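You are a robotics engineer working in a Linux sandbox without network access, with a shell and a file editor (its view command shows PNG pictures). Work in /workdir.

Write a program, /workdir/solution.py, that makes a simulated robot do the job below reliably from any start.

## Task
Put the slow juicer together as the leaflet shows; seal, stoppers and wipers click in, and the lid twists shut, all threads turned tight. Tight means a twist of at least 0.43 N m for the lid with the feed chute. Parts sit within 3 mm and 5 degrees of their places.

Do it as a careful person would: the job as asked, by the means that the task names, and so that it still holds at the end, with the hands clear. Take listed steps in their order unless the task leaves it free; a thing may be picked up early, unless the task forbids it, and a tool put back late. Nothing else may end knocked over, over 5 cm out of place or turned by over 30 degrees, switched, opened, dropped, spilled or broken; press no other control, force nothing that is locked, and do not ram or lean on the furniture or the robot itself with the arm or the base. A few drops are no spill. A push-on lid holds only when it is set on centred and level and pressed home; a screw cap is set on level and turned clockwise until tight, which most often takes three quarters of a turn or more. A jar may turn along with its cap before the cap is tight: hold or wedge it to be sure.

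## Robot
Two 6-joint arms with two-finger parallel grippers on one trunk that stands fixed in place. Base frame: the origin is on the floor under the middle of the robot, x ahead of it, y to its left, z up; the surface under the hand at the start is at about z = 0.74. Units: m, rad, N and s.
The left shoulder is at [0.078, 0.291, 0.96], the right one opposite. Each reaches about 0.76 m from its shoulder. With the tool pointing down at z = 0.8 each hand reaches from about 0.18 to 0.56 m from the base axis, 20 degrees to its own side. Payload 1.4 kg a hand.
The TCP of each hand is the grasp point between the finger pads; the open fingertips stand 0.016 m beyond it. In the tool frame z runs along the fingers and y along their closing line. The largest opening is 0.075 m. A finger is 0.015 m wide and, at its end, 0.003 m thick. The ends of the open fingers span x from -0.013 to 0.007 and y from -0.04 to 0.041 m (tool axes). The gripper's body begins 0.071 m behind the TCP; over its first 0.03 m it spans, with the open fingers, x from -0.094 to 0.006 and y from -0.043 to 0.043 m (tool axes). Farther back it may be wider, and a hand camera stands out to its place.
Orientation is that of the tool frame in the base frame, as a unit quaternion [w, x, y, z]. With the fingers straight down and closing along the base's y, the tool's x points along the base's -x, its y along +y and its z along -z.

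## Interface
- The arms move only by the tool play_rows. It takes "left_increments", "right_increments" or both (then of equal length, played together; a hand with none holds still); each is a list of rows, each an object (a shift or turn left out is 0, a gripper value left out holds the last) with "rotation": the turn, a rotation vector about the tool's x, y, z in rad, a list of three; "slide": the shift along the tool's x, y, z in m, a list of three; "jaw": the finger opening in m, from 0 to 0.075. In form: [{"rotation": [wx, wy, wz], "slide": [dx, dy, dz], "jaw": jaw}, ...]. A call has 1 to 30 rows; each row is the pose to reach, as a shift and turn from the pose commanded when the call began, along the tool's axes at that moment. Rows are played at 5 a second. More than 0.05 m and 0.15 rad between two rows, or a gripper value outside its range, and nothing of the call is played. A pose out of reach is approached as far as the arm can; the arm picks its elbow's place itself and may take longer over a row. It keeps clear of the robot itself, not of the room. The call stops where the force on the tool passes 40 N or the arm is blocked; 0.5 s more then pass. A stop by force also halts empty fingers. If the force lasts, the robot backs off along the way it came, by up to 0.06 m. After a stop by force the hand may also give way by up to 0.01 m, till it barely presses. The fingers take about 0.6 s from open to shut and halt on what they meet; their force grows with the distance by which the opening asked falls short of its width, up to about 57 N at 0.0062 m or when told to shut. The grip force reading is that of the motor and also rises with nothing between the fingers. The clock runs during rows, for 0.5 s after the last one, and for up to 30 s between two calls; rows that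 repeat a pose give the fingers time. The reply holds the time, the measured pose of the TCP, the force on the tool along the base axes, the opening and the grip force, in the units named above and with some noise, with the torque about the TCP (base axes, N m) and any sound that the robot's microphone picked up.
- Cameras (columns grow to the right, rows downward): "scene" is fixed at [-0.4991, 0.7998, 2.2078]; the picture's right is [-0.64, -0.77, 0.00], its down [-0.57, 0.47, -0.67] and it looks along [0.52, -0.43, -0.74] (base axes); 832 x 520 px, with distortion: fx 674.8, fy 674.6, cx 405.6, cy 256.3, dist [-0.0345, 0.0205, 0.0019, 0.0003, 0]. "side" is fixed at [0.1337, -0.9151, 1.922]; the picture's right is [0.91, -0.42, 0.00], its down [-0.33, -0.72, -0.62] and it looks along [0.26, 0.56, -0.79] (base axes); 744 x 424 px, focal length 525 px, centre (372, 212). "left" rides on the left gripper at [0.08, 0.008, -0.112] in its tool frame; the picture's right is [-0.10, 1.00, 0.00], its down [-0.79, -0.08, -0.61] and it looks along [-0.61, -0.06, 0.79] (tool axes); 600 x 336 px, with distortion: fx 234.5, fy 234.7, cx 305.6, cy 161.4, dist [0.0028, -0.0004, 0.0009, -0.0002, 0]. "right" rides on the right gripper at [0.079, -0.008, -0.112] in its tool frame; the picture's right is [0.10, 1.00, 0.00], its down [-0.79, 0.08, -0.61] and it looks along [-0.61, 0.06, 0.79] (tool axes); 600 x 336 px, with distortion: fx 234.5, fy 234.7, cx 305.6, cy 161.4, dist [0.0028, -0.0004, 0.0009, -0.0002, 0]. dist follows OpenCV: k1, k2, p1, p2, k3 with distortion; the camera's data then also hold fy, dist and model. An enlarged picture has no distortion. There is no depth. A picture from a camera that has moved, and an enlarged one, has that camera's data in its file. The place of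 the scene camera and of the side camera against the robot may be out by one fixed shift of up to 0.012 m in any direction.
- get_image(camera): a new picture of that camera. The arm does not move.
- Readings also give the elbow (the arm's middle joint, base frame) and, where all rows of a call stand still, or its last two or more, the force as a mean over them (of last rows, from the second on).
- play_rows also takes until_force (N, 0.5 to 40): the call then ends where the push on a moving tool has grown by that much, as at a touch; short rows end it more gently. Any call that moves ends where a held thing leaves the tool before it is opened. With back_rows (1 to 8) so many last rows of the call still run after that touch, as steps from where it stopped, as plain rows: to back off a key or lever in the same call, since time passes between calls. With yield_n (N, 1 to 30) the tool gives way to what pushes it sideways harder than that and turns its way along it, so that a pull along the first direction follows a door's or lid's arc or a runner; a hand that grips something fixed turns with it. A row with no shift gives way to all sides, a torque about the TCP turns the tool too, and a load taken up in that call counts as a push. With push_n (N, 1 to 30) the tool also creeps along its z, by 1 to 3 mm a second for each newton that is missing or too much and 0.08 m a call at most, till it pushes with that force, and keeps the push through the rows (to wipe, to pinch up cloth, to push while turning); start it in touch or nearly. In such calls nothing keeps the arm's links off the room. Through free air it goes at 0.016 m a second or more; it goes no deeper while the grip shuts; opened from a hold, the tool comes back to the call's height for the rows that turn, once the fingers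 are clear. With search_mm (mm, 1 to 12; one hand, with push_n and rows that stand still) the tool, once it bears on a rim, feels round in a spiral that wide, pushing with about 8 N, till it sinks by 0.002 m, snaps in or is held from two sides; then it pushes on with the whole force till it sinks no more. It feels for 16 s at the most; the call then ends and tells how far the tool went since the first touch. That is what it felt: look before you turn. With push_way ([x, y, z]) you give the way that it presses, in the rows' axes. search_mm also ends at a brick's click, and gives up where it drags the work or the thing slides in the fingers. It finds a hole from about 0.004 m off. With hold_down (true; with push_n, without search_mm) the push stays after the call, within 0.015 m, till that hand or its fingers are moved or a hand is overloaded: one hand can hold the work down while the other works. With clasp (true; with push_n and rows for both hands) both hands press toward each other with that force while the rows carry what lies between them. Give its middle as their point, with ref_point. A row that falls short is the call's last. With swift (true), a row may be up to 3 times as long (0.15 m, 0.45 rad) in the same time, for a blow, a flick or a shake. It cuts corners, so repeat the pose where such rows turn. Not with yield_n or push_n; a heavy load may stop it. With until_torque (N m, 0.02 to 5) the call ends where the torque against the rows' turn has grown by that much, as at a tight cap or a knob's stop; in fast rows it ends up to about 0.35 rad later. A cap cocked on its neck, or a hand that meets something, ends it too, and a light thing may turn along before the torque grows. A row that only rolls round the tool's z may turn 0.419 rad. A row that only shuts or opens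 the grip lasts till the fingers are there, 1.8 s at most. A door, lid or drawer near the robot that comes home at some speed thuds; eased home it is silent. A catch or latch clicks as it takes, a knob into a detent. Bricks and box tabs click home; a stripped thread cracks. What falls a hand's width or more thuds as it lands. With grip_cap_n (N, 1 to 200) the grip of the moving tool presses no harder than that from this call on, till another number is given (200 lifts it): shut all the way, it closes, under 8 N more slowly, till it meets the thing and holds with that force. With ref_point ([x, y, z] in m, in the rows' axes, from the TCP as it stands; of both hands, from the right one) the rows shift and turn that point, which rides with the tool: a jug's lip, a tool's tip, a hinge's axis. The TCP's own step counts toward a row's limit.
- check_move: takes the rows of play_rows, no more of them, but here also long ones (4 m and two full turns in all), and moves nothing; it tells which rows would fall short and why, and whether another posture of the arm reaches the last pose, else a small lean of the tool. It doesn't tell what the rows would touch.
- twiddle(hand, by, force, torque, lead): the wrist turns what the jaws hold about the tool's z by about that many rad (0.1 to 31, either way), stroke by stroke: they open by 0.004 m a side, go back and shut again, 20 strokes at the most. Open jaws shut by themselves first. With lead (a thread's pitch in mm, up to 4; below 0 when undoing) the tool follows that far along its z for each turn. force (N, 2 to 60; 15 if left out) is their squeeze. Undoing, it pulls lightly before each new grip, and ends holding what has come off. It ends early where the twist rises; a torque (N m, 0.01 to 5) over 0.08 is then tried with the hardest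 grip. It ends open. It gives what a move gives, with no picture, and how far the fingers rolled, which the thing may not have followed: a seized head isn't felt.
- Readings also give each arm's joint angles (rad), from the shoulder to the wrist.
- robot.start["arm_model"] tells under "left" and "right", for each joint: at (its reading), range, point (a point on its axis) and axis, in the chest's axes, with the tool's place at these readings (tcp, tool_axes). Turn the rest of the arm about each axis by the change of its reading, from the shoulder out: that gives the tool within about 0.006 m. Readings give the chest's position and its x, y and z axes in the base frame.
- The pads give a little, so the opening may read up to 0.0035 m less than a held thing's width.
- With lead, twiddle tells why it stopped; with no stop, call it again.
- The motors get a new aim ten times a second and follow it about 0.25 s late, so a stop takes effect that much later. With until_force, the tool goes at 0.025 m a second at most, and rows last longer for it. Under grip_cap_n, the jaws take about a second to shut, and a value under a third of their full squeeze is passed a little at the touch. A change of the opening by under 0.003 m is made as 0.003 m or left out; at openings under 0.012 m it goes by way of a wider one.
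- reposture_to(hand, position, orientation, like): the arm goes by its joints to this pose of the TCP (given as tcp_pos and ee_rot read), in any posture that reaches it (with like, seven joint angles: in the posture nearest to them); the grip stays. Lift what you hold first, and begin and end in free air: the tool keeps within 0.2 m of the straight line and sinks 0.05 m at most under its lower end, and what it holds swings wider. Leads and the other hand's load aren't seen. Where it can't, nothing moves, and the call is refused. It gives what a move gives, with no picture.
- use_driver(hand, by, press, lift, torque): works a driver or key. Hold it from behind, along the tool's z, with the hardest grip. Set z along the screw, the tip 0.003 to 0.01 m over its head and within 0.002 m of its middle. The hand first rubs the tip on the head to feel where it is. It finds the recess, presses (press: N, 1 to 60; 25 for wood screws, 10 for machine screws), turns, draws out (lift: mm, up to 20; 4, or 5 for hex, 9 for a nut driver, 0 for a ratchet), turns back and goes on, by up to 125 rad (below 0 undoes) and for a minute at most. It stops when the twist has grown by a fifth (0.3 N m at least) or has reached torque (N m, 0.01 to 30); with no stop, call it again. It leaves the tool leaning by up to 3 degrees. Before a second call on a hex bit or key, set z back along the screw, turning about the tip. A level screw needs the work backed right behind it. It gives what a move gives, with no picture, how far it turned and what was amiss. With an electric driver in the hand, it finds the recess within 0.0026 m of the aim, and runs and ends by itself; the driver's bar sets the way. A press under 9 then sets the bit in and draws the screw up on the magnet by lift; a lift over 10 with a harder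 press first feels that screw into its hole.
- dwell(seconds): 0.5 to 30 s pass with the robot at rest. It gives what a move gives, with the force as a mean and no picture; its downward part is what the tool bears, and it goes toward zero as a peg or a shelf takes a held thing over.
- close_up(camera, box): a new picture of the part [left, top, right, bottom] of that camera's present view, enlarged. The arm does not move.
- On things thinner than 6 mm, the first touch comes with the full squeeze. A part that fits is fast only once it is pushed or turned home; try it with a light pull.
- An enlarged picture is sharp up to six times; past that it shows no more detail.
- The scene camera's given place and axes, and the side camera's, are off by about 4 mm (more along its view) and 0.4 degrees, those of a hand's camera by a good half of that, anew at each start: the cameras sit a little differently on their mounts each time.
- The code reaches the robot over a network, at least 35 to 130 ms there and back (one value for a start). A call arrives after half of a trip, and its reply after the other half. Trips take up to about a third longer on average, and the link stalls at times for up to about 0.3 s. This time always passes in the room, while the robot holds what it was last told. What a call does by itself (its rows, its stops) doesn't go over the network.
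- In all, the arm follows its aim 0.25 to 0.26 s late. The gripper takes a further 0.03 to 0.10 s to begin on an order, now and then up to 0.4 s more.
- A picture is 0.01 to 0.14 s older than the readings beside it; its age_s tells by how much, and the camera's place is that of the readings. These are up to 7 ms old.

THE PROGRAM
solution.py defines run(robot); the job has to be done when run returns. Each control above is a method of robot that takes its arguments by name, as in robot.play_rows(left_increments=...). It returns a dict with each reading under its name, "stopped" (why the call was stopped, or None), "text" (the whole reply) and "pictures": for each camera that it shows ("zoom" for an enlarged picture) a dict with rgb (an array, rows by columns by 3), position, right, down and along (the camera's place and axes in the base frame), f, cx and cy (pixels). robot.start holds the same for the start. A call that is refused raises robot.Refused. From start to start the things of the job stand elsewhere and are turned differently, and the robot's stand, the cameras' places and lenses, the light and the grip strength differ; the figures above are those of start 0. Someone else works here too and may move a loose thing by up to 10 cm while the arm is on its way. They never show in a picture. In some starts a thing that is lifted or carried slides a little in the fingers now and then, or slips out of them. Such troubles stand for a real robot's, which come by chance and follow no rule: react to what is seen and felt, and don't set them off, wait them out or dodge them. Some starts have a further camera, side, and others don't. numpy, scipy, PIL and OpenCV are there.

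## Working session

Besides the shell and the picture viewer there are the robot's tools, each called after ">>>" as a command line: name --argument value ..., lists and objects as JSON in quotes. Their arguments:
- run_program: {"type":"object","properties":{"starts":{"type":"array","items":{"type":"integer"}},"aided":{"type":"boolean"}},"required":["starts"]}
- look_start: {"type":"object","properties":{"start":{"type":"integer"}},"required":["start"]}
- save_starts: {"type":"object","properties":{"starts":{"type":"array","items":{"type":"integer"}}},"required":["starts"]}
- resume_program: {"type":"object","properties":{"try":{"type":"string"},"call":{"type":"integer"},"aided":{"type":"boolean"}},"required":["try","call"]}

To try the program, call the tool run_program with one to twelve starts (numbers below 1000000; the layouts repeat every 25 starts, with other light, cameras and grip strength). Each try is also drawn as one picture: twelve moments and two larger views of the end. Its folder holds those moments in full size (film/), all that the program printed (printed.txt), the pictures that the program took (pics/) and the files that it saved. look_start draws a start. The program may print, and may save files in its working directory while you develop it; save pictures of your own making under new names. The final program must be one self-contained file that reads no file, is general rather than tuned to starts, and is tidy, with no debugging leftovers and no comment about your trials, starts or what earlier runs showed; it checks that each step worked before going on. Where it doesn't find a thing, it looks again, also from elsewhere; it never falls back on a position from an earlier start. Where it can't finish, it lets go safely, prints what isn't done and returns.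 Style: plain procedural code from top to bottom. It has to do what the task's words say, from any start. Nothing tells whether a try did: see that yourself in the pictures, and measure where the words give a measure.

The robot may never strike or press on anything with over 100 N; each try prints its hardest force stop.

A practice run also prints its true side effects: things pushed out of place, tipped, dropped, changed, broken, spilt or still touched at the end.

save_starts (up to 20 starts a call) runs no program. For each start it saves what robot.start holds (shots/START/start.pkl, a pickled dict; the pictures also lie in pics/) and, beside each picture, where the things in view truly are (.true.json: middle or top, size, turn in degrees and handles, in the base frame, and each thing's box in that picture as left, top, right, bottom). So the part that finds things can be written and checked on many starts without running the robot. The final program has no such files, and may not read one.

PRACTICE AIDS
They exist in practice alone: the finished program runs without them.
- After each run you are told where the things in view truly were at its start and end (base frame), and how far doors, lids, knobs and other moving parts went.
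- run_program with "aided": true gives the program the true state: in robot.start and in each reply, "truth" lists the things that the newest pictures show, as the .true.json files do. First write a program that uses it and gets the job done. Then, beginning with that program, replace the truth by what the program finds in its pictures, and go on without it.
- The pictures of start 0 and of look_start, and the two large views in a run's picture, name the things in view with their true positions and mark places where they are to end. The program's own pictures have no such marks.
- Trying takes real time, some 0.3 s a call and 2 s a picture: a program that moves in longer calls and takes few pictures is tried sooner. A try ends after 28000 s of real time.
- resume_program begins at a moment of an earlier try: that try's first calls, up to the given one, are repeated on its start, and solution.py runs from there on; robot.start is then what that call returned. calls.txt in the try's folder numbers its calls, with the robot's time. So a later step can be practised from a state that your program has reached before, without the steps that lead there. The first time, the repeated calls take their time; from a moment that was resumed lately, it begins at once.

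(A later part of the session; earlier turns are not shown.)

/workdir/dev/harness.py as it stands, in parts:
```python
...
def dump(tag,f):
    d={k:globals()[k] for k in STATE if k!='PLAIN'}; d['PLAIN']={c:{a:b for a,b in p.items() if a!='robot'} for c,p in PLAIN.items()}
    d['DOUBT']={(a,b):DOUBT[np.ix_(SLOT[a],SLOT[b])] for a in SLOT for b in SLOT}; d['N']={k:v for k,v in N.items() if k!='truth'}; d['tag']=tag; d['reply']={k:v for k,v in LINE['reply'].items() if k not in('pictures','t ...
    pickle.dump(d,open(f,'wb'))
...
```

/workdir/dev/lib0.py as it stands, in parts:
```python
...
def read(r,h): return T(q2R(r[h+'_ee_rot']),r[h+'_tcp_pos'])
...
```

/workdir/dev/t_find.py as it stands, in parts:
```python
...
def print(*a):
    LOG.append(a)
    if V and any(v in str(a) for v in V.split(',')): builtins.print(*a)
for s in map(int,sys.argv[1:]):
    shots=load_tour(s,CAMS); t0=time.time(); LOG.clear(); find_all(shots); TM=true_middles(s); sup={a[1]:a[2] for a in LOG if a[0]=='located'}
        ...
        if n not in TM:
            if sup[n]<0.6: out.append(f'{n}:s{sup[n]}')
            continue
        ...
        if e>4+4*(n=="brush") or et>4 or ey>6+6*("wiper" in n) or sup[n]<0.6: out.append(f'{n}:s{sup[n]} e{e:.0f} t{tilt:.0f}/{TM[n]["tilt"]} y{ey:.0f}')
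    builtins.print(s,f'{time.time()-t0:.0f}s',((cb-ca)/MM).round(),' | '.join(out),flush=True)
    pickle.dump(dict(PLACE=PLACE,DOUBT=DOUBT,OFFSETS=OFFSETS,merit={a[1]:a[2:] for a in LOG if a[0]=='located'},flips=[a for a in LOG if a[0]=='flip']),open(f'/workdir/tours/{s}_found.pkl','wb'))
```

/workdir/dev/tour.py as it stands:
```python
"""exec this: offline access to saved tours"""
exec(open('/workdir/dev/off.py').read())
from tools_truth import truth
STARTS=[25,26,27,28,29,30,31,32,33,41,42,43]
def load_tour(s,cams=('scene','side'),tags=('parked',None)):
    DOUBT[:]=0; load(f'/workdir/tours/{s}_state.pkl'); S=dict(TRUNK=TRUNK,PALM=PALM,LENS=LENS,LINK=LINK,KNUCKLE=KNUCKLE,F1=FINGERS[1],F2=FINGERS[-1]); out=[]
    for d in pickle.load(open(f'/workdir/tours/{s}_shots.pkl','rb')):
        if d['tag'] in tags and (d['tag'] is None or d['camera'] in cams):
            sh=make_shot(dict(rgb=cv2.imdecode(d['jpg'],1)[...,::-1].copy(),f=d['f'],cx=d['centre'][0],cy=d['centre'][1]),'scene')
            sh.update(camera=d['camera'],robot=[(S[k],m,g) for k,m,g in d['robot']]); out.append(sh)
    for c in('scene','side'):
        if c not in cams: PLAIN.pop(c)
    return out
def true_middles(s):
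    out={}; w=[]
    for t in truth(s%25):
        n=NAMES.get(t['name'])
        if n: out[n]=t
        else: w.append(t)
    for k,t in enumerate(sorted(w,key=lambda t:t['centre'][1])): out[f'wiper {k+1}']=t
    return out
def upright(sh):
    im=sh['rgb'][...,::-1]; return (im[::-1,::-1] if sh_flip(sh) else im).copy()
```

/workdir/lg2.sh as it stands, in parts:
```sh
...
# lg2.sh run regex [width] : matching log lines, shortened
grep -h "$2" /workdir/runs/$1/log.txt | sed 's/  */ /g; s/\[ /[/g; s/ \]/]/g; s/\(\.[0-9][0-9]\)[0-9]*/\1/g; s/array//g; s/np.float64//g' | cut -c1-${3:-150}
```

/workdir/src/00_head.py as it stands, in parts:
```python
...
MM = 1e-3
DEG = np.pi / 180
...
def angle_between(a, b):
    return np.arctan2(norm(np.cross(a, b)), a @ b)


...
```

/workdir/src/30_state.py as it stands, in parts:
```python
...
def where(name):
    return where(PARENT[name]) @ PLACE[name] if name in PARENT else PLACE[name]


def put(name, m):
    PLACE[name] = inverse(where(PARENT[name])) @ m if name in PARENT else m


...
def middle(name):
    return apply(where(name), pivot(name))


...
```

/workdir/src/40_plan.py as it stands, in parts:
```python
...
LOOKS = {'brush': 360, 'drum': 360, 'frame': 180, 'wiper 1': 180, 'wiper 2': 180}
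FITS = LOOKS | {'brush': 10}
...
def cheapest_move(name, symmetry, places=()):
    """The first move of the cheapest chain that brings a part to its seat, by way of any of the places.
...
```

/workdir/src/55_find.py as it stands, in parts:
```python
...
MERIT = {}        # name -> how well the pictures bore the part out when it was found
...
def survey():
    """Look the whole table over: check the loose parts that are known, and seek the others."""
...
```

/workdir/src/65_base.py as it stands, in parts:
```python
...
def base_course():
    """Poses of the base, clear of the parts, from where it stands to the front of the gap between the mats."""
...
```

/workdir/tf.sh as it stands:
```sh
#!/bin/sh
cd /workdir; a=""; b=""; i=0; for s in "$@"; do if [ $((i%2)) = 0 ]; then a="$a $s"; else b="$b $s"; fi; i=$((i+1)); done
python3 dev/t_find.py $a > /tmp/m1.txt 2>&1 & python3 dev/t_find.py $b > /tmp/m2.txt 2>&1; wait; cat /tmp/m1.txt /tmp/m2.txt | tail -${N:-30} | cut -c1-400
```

```bash
cd /workdir && python3 - <<'E'
s=open('dev/t_find.py').read()
s=s.replace("for s in map(int,sys.argv[1:]):","""N={}
def find_all(shots):
    MERIT.clear()
    globals().update(travel=lambda *a,**k:1,go_home=lambda *a:1,close_shots=lambda n:[],wide_shots=lambda c:[x for x in shots if x['camera']==c],tour=lambda h:[x for x in shots if x['camera'].startswith(h)])
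    try: survey()
    except Setback as e: builtins.print(e)
for s in map(int,sys.argv[1:]):""")
s=s.replace("    builtins.print(s,f'{time","""    b=(middle('brush')-ca)@R.T+cb-tm('brush'); out.append(f'brush off {(b/MM).round(1)}')
    builtins.print(s,f'{time""").replace("sup[n]<0.6","sup[n]<0.5")
s=s.replace("    pickle.dump(","    put('base',base_course()[-1])\n    for sym in (LOOKS,FITS): c,mv=cheapest_move('brush',sym); builtins.print('    brush plan',round(c,2),mv and [angle_between(-Z,(m@mv['grip'])[:3,2])//DEG for m in (where('brush'),mv['goal'])],end='')\n    builtins.print(); 0 and pickle.dump(")
open('dev/t_find.py','w').write(s)
E
CAMS=scene N=60 ./tf.sh 25 26 27 28 29 30 31 32 33 41 42 43 2>&1 | sed 's/np.float64//g'
```

```text
25 60s [ 1. -1. -0.] brush off [ 0.4  1.  -4.5]
    brush plan 2.48 [(24.0), (65.0)]    brush plan 2.45 [(24.0), (64.0)]
27 55s [-0.  1. -0.] brush:s0.97 e3 t96/90 y1 | brush off [-0.3 -1.5 -2.4]
    brush plan 2.99 [(21.0), (75.0)]    brush plan 2.99 [(21.0), (75.0)]
29 58s [-3.  1.  0.] brush off [ 0.4 -0.4 -4. ]
    brush plan 3.73 [(21.0), (75.0)]    brush plan 2.65 [(20.0), (69.0)]
31 59s [-4.  3. -0.] drum:s0.52 e2 t0/0 y179 | brush off [ 0.5 -0.3 -4.6]
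    brush plan 2.8 [(20.0), (69.0)]    brush plan 2.7 [(20.0), (69.0)]
33 57s [-2.  0. -0.] brush off [ 0.8 -0.6 -3.5]
    brush plan 2.62 [(20.0), (69.0)]    brush plan 2.62 [(20.0), (69.0)]
42 83s [-3.  4. -0.] drum:s0.44 e1 t0/0 y1 | brush off [ 0.1 -0.4 -2.9]
    brush plan 3.06 [(14.0), (75.0)]    brush plan 2.83 [(18.0), (75.0)]
26 78s [-2.  2. -0.] auger:s0.58 e2 t7/13 y0 | brush off [ 0.5 -0.3 -4. ]
    brush plan 2.69 [(26.0), (64.0)]    brush plan 2.69 [(26.0), (64.0)]
28 69s [-3.  1. -0.] brush off [ 0.6 -0.5 -3.8]
    brush plan 2.61 [(21.0), (69.0)]    brush plan 2.61 [(21.0), (69.0)]
30 77s [-2. -6.  0.] wiper 2:s0.75 e513 t91/0 y75 | auger:s0.63 e4 t0/0 y0 | funnel:s0.54 e5 t0/0 y0 | pusher:s0.62 e6 t85/85 y0 | brush off [-0.2 -2.  -4.2]
    brush plan 2.95 [(15.0), (75.0)]    brush plan 2.76 [(19.0), (69.0)]
32 59s [-0.  1. -0.] wiper 2:s0.79 e2 t0/0 y28 | brush off [-0.5 -1.4 -5. ]
    brush plan inf None    brush plan 3.27 [(21.0), (69.0)]
41 61s [-5. -0. -0.] brush off [ 0.  -1.3 -5.2]
    brush plan 3.06 [(42.0), (50.0)]    brush plan 2.43 [(34.0), (65.0)]
43 52s [-4. -2. -0.] brush off [-0.7 -0.5 -3.1]
    brush plan 2.52 [(16.0), (75.0)]    brush plan 2.32 [(19.0), (69.0)]
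```

```bash
cd /workdir && CAMS=scene V='base,mat,wiper,brush' N=70 ./tf.sh 30 2>&1 | sed 's/np.float64//g; s/  */ /g' | cut -c1-140
```

```text
 guess base 0 0.69 0.43 [0.59 0.02 0.83] [0.56 0.57]
 guess base 0 0.69 0.42 [0.59 0.02 0.83] [0.57 0.56]
 guess base 0 0.64 0.46 [0.59 0.03 0.83] [0.5 0.49]
flip base [0.7 0.65 0.69 0.65]
located base 0.7 0.42 [593.34 26.6 827.67] tilt 0 yaw -20
 guess base 0 0.67 0.52 [0.59 0.03 0.83] [0.48 0.57 0.53 0.5 0.48 0.47 0.49 0.55]
 guess base 0 0.66 0.52 [0.59 0.03 0.83] [0.47 0.56 0.5 0.46 0.57 0.53 0.5 0.48]
 guess base 0 0.6 0.5 [0.59 0.03 0.83] [0.44 0.44 0.42 0.43 0.51 0.41 0.42 0.5 ]
flip base [0.67 0.6 0.67 0.6 ]
located base 0.67 0.52 [590.95 31.45 827.49] tilt 0 yaw -19
survey ['left mat', 'right mat', 'sieve', 'cup', 'strainer', 'funnel', 'auger', 'seal', 'juice stopper', 'pulp stopper', 'wiper 1', 'wiper 2
 guess left mat 0 0.68 0.59 [0.58 0.38 0.75] [0.47 0.59 0.54 0.52 0.35 0.41 0.45 0.6 ]
 guess left mat 0 0.7 0.59 [0.58 0.38 0.75] [0.46 0.73 0.44 0.63 0.48 0.4 0.63 0.42]
 guess left mat 0 0.74 0.58 [0.58 0.38 0.75] [0.51 0.41 0.71 0.38 0.6 0.72 0.43 0.6 ]
located left mat 0.74 0.58 [574.89 377.05 751.55] tilt 1 yaw 1
 guess right mat 0 0.61 0.4 [ 0.58 -0.34 0.75] [0.64 0.24 0.38 0.39 0.49 0.56 0.56 0.74]
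 guess right mat 0 0.59 0.4 [ 0.58 -0.34 0.75] [0.64 0.45 0.68 0.32 0.34 0.3 0.39 0.55]
 guess right mat 0 0.51 0.5 [ 0.61 -0.34 0.75] [0.33 0.48 0.36 0.4 0.32 0.3 0.42]
located right mat 0.61 0.4 [ 576.97 -338.95 751.83] tilt 1 yaw -4
 guess wiper 1 0 0.8 0.23 [0.41 0.31 0.77] [0.81 0.89 0.87 0.1 0.9 0.88]
 guess wiper 1 0 0.49 0.16 [0.41 0.31 0.77] [0.66 0.76 0.83 0.08 0.17 0.12]
 guess wiper 1 0 0.78 0.23 [0.41 0.26 0.77] [0.87 0.82 0.85 0.86 0.16 0.83 0.81]
located wiper 1 0.8 0.23 [407.75 313.8 773.82] tilt 0 yaw 89
 guess wiper 2 0 0.79 0.25 [0.41 0.26 0.77] [0.86 0.81 0.17 0.85 0.83 0.87 0.83]
 guess wiper 2 0 0.79 0.25 [0.41 0.26 0.77] [0.83 0.84 0.85 0.86 0.81 0.86 0.17]
located wiper 2 0.79 0.25 [408.01 258.69 773.92] tilt 0 yaw 91
 guess brush 0 0.82 0.67 [ 0.41 -0.26 0.76] [0.36 0.59 0.59 0.76 0.66 0.42 0.56 0.75]
 guess brush 0 0.82 0.67 [ 0.41 -0.26 0.76] [0.36 0.66 0.75 0.75 0.59 0.4 0.57 0.58]
 guess brush 0 0.74 0.55 [ 0.41 -0.25 0.76] [0.65 0.54 0.54 0.56 0.2 0.6 0.18 0.72]
 guess brush 0 0.81 0.69 [ 0.41 -0.29 0.75] [0.67 0.52 0.66 0.54 0.46 0.78]
flip brush [0.41 0.73 0.41 0.58]
located brush 0.73 0.56 [ 409.85 -249.73 759.43] tilt 86 yaw -15
30 73s [-3. -2. 0.] brush:s0.73 e12 t86/90 y178 | pusher:s0.84 e4 t86/85 y0 | brush off [ 1. 10.2 -5.6]
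 brush plan inf None brush plan inf None
```

```bash
cd /workdir && wc -l src/* && cat build.sh tf.sh lg2.sh && ls runs | tail -5
```

```text
    94 src/00_head.py
   163 src/10_solids.py
    82 src/20_parts.py
    96 src/25_robot.py
   175 src/30_state.py
   220 src/35_fit.py
   338 src/40_plan.py
   202 src/45_move.py
   172 src/50_look.py
   301 src/55_find.py
   148 src/60_hold.py
   139 src/65_base.py
   166 src/70_seat.py
    80 src/75_press.py
    66 src/80_twist.py
    80 src/90_run.py
  2522 total
#!/bin/sh
cd /workdir
if [ -n "$1" ]; then cat src/*.py dev/harness.py dev/$1.py > solution.py; else cat src/*.py > solution.py; fi
python3 -m py_compile solution.py
#!/bin/sh
cd /workdir; a=""; b=""; i=0; for s in "$@"; do if [ $((i%2)) = 0 ]; then a="$a $s"; else b="$b $s"; fi; i=$((i+1)); done
python3 dev/t_find.py $a > /tmp/m1.txt 2>&1 & python3 dev/t_find.py $b > /tmp/m2.txt 2>&1; wait; cat /tmp/m1.txt /tmp/m2.txt | tail -${N:-30} | cut -c1-400
#!/bin/sh
# lg2.sh run regex [width] : matching log lines, shortened
grep -h "$2" /workdir/runs/$1/log.txt | sed 's/  */ /g; s/\[ /[/g; s/ \]/]/g; s/\(\.[0-9][0-9]\)[0-9]*/\1/g; s/array//g; s/np.float64//g' | cut -c1-${3:-150}
034_start41
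034_start42
034_start43
035_start50
035_start53
```

```bash
cd /workdir && cat src/00_head* src/10_solids* src/20_parts*
```

```text
"""Put the slow juicer together as its leaflet shows.

Every part has a small solid model. Its pose is found by fitting the model's edges to enlarged
pictures, and is measured again before each grip, in the grip, and after each step.
"""
import itertools
from operator import itemgetter

import cv2
import numpy as np
from scipy.spatial import ConvexHull
from scipy.spatial.transform import Rotation

MM = 1e-3
DEG = np.pi / 180
X, Y, Z = np.eye(3)
TABLE = 0.74
MAT = 0.7477
first = itemgetter(0)


# ---------------------------------------------------------------- poses

def turn(vector):
    return cv2.Rodrigues(np.asarray(vector, float))[0]


def turn_of(matrix):
    return Rotation.from_matrix(matrix[:3, :3]).as_rotvec()


def pose(rotation=None, position=None):
    m = np.eye(4)
    if rotation is not None:
        m[:3, :3] = rotation
    if position is not None:
        m[:3, 3] = position
    return m


def inverse(m):
    return pose(m[:3, :3].T, -m[:3, :3].T @ m[:3, 3])


def apply(m, points):
    return np.asarray(points) @ m[:3, :3].T + m[:3, 3]


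def shifted(m, shift):
    return pose(m[:3, :3], m[:3, 3] + shift)


def turned(m, vector, pivot):
    r = turn(vector)
    return pose(r @ m[:3, :3], pivot + r @ (m[:3, 3] - pivot))


def norm(v):
    return np.linalg.norm(v, axis=-1)


def unit(v):
    return v / (norm(v)[..., None] + 1e-12)


def wrap(angle, period=2 * np.pi):
    return (angle + period / 2) % period - period / 2


def heading(v):
    return np.arctan2(v[1], v[0])


def flat(angle):
    return np.array([np.cos(angle), np.sin(angle), 0.0])


def angle_between(a, b):
    return np.arctan2(norm(np.cross(a, b)), a @ b)


def swing(a, b):
    """The shortest turn, as a vector, that brings direction a to direction b."""
    return unit(np.cross(a, b)) * angle_between(a, b)


def between(a, b, share):
    return pose(turn(share * turn_of(b[:3, :3] @ a[:3, :3].T)) @ a[:3, :3],
                a[:3, 3] + share * (b[:3, 3] - a[:3, 3]))


def standing(position, yaw=0.0):
    return pose(turn(yaw * Z), position)


# ---------------------------------------------------------------- solid models (sizes in mm)

def lathe(*corners, at=(0, 0)):
    """A solid of revolution. Corners are (radius, height, mark), up the outside and down the inside.

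    Mark 1: the corner shows as a line; 0: only where it is the outline; -1: never.
    """
    c = np.array(corners, float)
    return {'rz': c[:, :2] * MM, 'mark': c[:, 2], 'at': np.array([*at, 0.0]) * MM}


def convex(corners, mark=0):
    """The convex solid round some corners, with its faces' planes and its edges."""
    corners = np.array(list(corners), float) * MM
    hull = ConvexHull(corners)
    planes = hull.equations
    edges = [(*corners[np.delete(hull.simplices[i], k)], planes[i, :3], planes[j, :3])
             for (i, k), j in np.ndenumerate(hull.neighbors) if i < j and planes[i, :3] @ planes[j, :3] < 0.97]
    edges = [edge for edge in edges if norm(edge[0] - edge[1]) > 2.9 * MM]
    return {'planes': np.unique(planes.round(7), axis=0), 'edges': edges, 'faces': corners[hull.simplices],
            'mark': mark}


def block(x, y, z, mark=0):
    return convex(itertools.product(x, y, z), mark)


def ring_points(solid, radius, height, angles):
    radial = np.stack([np.cos(angles), np.sin(angles), 0 * angles], 1)
    return solid['at'] + radial * np.reshape(radius, (-1, 1)) + np.reshape(height, (-1, 1)) * Z, radial


def face_normals(solid):
    step = np.roll(solid['rz'], -1, 0) - solid['rz']
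    return unit(np.stack([step[:, 1], -step[:, 0]], 1))


def creases(solid, spacing):
    """Points on a solid's corners: place, direction, the two faces' normals and the mark."""
    out = []
    if 'rz' in solid:
        normals = face_normals(solid)
        for k, (radius, height) in enumerate(solid['rz']):
            if radius > 0 and solid['mark'][k] >= 0:
                count = max(20, int(2 * np.pi * radius / spacing))
                points, radial = ring_points(solid, radius, np.full(count, height),
                                             np.arange(count) * 2 * np.pi / count)
                faces = [radial * n[0] + Z * n[1] for n in (normals[k - 1], normals[k])]
                out.append(np.c_[points, np.cross(Z, radial), faces[0], faces[1], np.full(count, solid['mark'][k])])
    elif solid['mark'] >= 0:
        for a, b, one, other in solid['edges']:
            count = max(2, int(norm(b - a) / spacing))
            points = a + (np.arange(count)[:, None] + 0.7) / (count + 0.4) * (b - a)
            out.append(np.c_[points, np.tile([*unit(b - a), *one, *other, solid['mark']], (count, 1))])
    return out


def model(solids, spacing, clear=0):
    """A part made of solids. Clear is 1 if other things show through it, and 2 if its own far edges do, too."""
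    part = dict(solids=solids, spacing=spacing * MM, clear=clear)
    part['creases'] = np.vstack([c for s in solids for c in creases(s, part['spacing'])])
    part['skin'] = np.vstack([skin(s, max(part['spacing'] * 2, 4 * MM)) for s in solids])
    low, high = part['skin'].min(0), part['skin'].max(0)
    part['middle'] = np.array([0, 0, (low[2] + high[2]) / 2])
    part['radius'] = norm(part['skin'] - part['middle']).max()
    part['box'] = (high + low) / 2, (high - low) / 2
    return part


def skin(solid, spacing):
    """Points spread over a solid's surface."""
    out = []
    if 'rz' not in solid:
        for face in solid['faces']:
            count = int(norm(face - np.roll(face, 1, 0)).max() / spacing * 1.5) + 1
            out += [np.array([i, j, count - i - j]) @ face / count
                    for i in range(count + 1) for j in range(count + 1 - i)]
        points = np.vstack([solid['faces'].reshape(-1, 3), out])
        return points[np.unique((points / spacing).round(), axis=0, return_index=True)[1]]
    for a, b in zip(solid['rz'], np.roll(solid['rz'], -1, 0)):
        for radius, height in np.linspace(a, b, int(norm(b - a) / spacing) + 1, endpoint=False):
            count = int(2 * np.pi * radius / spacing) + 1
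            out.append(ring_points(solid, radius, np.full(count, height), np.arange(count) * 2 * np.pi / count)[0])
    return np.vstack(out)


def outline(part, eye):
    """The edges that a camera at eye could see: points, their directions and the ways out of the solid."""
    c = part['creases']
    view = eye - c[:, :3]
    front = [(c[:, k:k + 3] * view).sum(1) > 0 for k in (6, 9)]
    marked = (c[:, 12] > 0) & (front[0] | front[1] | (part['clear'] > 1))
    c = c[(front[0] != front[1]) | marked]
    out = [np.c_[c[:, :6], unit(c[:, 6:9] + c[:, 9:12])]]
    for solid in part['solids']:
        if 'rz' not in solid:
            continue
        e = eye - solid['at']
        for a, b, n in zip(solid['rz'], np.roll(solid['rz'], -1, 0), face_normals(solid)):
            if n[0] < 0.2 or norm(b - a) < 2.5 * MM:
                continue
            cosine = (a[0] + (b[0] - a[0]) * (e[2] - a[1]) / (b[1] - a[1])) / (np.hypot(e[0], e[1]) + 1e-9)
            if abs(cosine) < 0.95:
                count = max(2, int(norm(b - a) / part['spacing']))
                rz = np.tile(a + (np.arange(count)[:, None] + 0.5) / count * (b - a), (2, 1))
                angles = heading(e) + np.repeat([-1, 1], count) * np.arccos(cosine)
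                points, radial = ring_points(solid, rz[:, 0], rz[:, 1], angles)
                out.append(np.c_[points, Z * n[0] - radial * n[1], radial * n[0] + Z * n[1]])
    out = np.vstack(out)
    return out[:, :3], out[:, 3:6], out[:, 6:]


def hides(part, points, eye, margin=0.0):
    """Which of the points the part hides from the eye; flat faces count as standing out by margin."""
    hidden = np.zeros(len(points), bool)
    ray = eye - points
    share = np.clip(((part['middle'] - points) * ray).sum(1) / (ray * ray).sum(1), 0, 1)
    near = np.flatnonzero(norm(points + share[:, None] * ray - part['middle']) < part['radius'] + margin)
    if not len(near):
        return hidden
    d = ray[near] + 1e-12
    for solid in part['solids']:
        if 'rz' not in solid:
            rate = d @ solid['planes'][:, :3].T
            t = (margin - points[near] @ solid['planes'][:, :3].T - solid['planes'][:, 3]) / rate
            hidden[near] |= np.where(rate < 0, t, 0).max(1).clip(0) < np.where(rate > 0, t, 1).min(1).clip(max=1)
            continue
        p = points[near] - solid['at']
        a = solid['rz']
        dr, dz = (np.roll(a, -1, 0) - a).T
        dz = np.where(np.abs(dz) < 1e-6, 1e-6, dz)
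        t0, t1 = (a[:, 1] - p[:, 2:]) / d[:, 2:], dz / d[:, 2:]
        dd, pd = (d[:, :2] ** 2).sum(1)[:, None], (p[:, :2] * d[:, :2]).sum(1)[:, None]
        qa = dd * t1 ** 2 - dr ** 2 + 1e-20
        qb = (dd * t0 + pd) * t1 - a[:, 0] * dr
        qc = (p[:, :2] ** 2).sum(1)[:, None] + (2 * pd + dd * t0) * t0 - a[:, 0] ** 2
        square = qb * qb - qa * qc
        for sign in (-1, 1):
            along = (sign * np.sqrt(np.maximum(square, 0)) - qb) / qa
            t = t0 + along * t1
            hidden[near] |= ((square > 0) & (along >= 0) & (along <= 1) & (t > 0) & (t < 1)).any(1)
    return hidden


def distance(part, points):
    """How far the points lie outside the part (below 0: inside)."""
    best = np.full(len(points), np.inf)
    for solid in part['solids']:
        if 'rz' in solid:
            p = points - solid['at']
            a = solid['rz']
            dr, dz = (np.roll(a, -1, 0) - a).T
            r, z = np.hypot(p[:, 0], p[:, 1])[:, None] - a[:, 0], p[:, 2:] - a[:, 1]
            share = np.clip((r * dr + z * dz) / (dr * dr + dz * dz), 0, 1)
            gap = np.sqrt(((r - share * dr) ** 2 + (z - share * dz) ** 2).min(1))
            crossings = ((z < 0) != (z < dz)) & (r < dr * z / (dz + 1e-12))
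            gap[crossings.sum(1) % 2 == 1] *= -1
        else:
            gap = (points @ solid['planes'][:, :3].T + solid['planes'][:, 3]).max(1)
        best = np.minimum(best, gap)
    return best

# ---------------------------------------------------------------- the juicer's parts

def tube(outer, inner, low, high, marks=(1, 1, 1, 1), at=(0, 0)):
    return lathe(*zip((outer, outer, inner, inner), (low, high, high, low), marks), at=at)


def plug(stem, head, step, height, bore=0):
    return lathe((bore, 0, 0), (stem - 1, 0, 0), (stem, 1, 0), (stem, step, -1), (head, step, 0),
                 (head, height - 1.3, 0), (head - 1.3, height, 0), (bore, height, 1))


def can(height, mark):
    return lathe((0, 0, 0), (37.9, 0, mark), (37.9, height, 1), (35.4, height, 1), (35.4, 3, -1), (0, 3, 0))


def coil(start, end, degrees, wire):
    """A wire wound from one radius and height to another."""
    count = round(degrees / 20) + 1
    rings = [[flat(angle) * (radius + wire * np.cos(a)) + Z * (height + wire * np.sin(a)) for a in np.arange(6) * np.pi / 3]
             for angle, (radius, height) in zip(np.linspace(0, degrees * DEG, count), np.linspace(start, end, count))]
    return [convex(a + b) for a, b in zip(rings, rings[1:])]


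def mat(stands):
    """A mat with low stands on it; only these count as hiding other things."""
    board = convex((sx * x, sy * y, z) for x, y in ((200, 146), (191, 155)) for sx in (-1, 1) for sy in (-1, 1)
                   for z in (0, 7.7))
    blocks = [block((x - 11, x + 11), (y - 7, y + 7), (7, 20), -1) for x, y in stands]
    part = model([board] + blocks, 8)
    return dict(part, stands=dict(part, solids=blocks))


MATS = ('left mat', 'right mat')
STANDS = {'left mat': [(-167, -116), (-167, -61)], 'right mat': [(-171, 118), (-171, 56)]}
RIM = (-1, 1, 1, -1)
WIPER = [block((-2.2, 2.2), (-5.8, 5.8), (0, 54))]
PARTS = {name: mat(STANDS[name]) for name in MATS} | {
    'base': model([
        block((-174.6, 174.6), (-69.7, 69.7), (-0.8, 9)),
        lathe((0, 8, 0), (66.4, 8, -1), (66.4, 10, 1), (62, 139.9, -1), (62, 140, 1), (62, 150, 1),
              (57.6, 150, 1), (57.6, 140, -1), (5.6, 140, -1), (5.6, 172, 0), (4.5, 174, 0), (0, 174, 0)),
        tube(44, 40.6, 8, 12.5, RIM, (128, 0)), tube(44, 40.6, 8, 12.5, RIM, (-128, 0)),
        tube(10.3, 7, 8, 39.7, RIM, (76, -52)),
        block((6.8, 12.7), (66.3, 75.7), (140, 166)), block((-6.8, -12.7), (66.3, 75.7), (140, 166)),
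        block((-12.7, 12.7), (66.3, 75.7), (101, 140)),
        convex((12 * np.cos(a), y, 65.3 + 12 * np.sin(a)) for a in np.arange(12) * np.pi / 6 for y in (-67.2, -64)),
    ], 4),
    'brush': model([lathe((0, 0, 0), (4.9, 0, 0), (5.9, 1, 0), (5.9, 88, -1), (0, 88, 0)),
                    block((-4, 3), (-5.6, 5.6), (88, 124.5)), block((3, 14), (-5, 5), (92, 123), -1)], 2.5),
    'cup': model([can(105, 0)], 3),
    'beaker': model([can(95, 1)], 3, clear=2),
    'sieve': model([lathe((0, 0, 0), (26.5, 0, 0), (33, 19.9, -1), (41, 19.9, 1), (41, 28.8, 1), (30.9, 28.8, 1),
                          (30.9, 19.9, 1), (24.8, 2.8, 1), (0, 2.8, 0))], 3),
    'drum': model([
        lathe((16.9, 0, 1), (57, 0, -1), (57, 10.3, -1), (64, 10.3, 0), (64, 76, 1), (60, 76, 1), (60, 15, 1),
              (16.9, 15, 1)),
        block((-6, 6), (64, 76), (12.3, 49.7)),
        block((64, 119.6), (-12.8, 12.8), (15, 31)), block((-64, -119.6), (-10.4, 10.4), (15, 31)),
        tube(13.2, 10.3, 31, 45.8, RIM, (96, 0)), tube(11, 8, 31, 45.8, RIM, (-96, 0)),
    ], 3.5, clear=1),
    'seal': model([plug(16.4, 21, 14.8, 25, 7)], 2),
    'juice stopper': model([plug(7.5, 12.45, 12, 25.7)], 1.5),
    'pulp stopper': model([plug(9.7, 14.8, 12, 25.7)], 1.5),
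    'frame': model([tube(59, 38.9, 0, 5), tube(50.4, 48.3, 40, 45, (0, 0, 0, 0))] + [
        solid for s in (-1, 1) for solid in (
            block((48.6 * s, 58 * s), (-9.5, 9.5), (5, 42.3), 1),
            block((50.6 * s, 55.9 * s), (-6.3, 6.3), (42.3, 42.4)),
            block((-4.9, 4.9), (48.6 * s, 51.9 * s), (5, 40)))], 3),
    'wiper 1': model(WIPER, 1.5),
    'wiper 2': model(WIPER, 1.5),
    'strainer': model([lathe((37, 0, 0), (47, 50, -1), (47.4, 50, 1), (47.4, 58, 1), (43.4, 58, 1), (43.4, 50, 1),
                             (35.1, 5, 1), (22.1, 5, 0), (22.1, 0, 0))], 3),
    'auger': model([lathe((0, 0, 0), (29.6, 0, 0), (28.8, 26.3, 1), (22.1, 31.9, -1), (7.8, 34.2, 1), (7.8, 47.8, 0),
                          (6, 50, 1), (0, 50, 0)), *coil((28.2, 4.5), (33.5, 30), 670, 2.85)], 2),
    'lid': model([lathe((68, 0, 0), (68, 15.5, 1), (22.4, 15.5, -1), (22.4, 75, 1), (19.3, 75, 1), (19.3, 12, -1),
                        (64.5, 12, -1), (64.5, 0, -1))], 3.5, clear=1),
    'funnel': model([lathe((27.1, 0, 0), (27.1, 14, -1), (46.5, 36, 1), (42.9, 36, 1), (24.5, 15, 1), (18.9, 15, 1),
                           (18.9, 12, 0), (23.3, 12, -1), (23.3, 0, 0))], 3),
    'pusher': model([lathe((0, 0, 0), (16.5, 0, 0), (18, 1.5, 0), (18, 61.8, -1), (23.5, 61.8, 0), (23.5, 65.7, 1),
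                           (9, 65.7, -1), (9, 82.3, -1), (10.9, 82.3, 0), (13.9, 85.3, 0), (13.9, 95, 0),
                           (10.9, 98, 0), (0, 98, 0))], 2.5),
}
```

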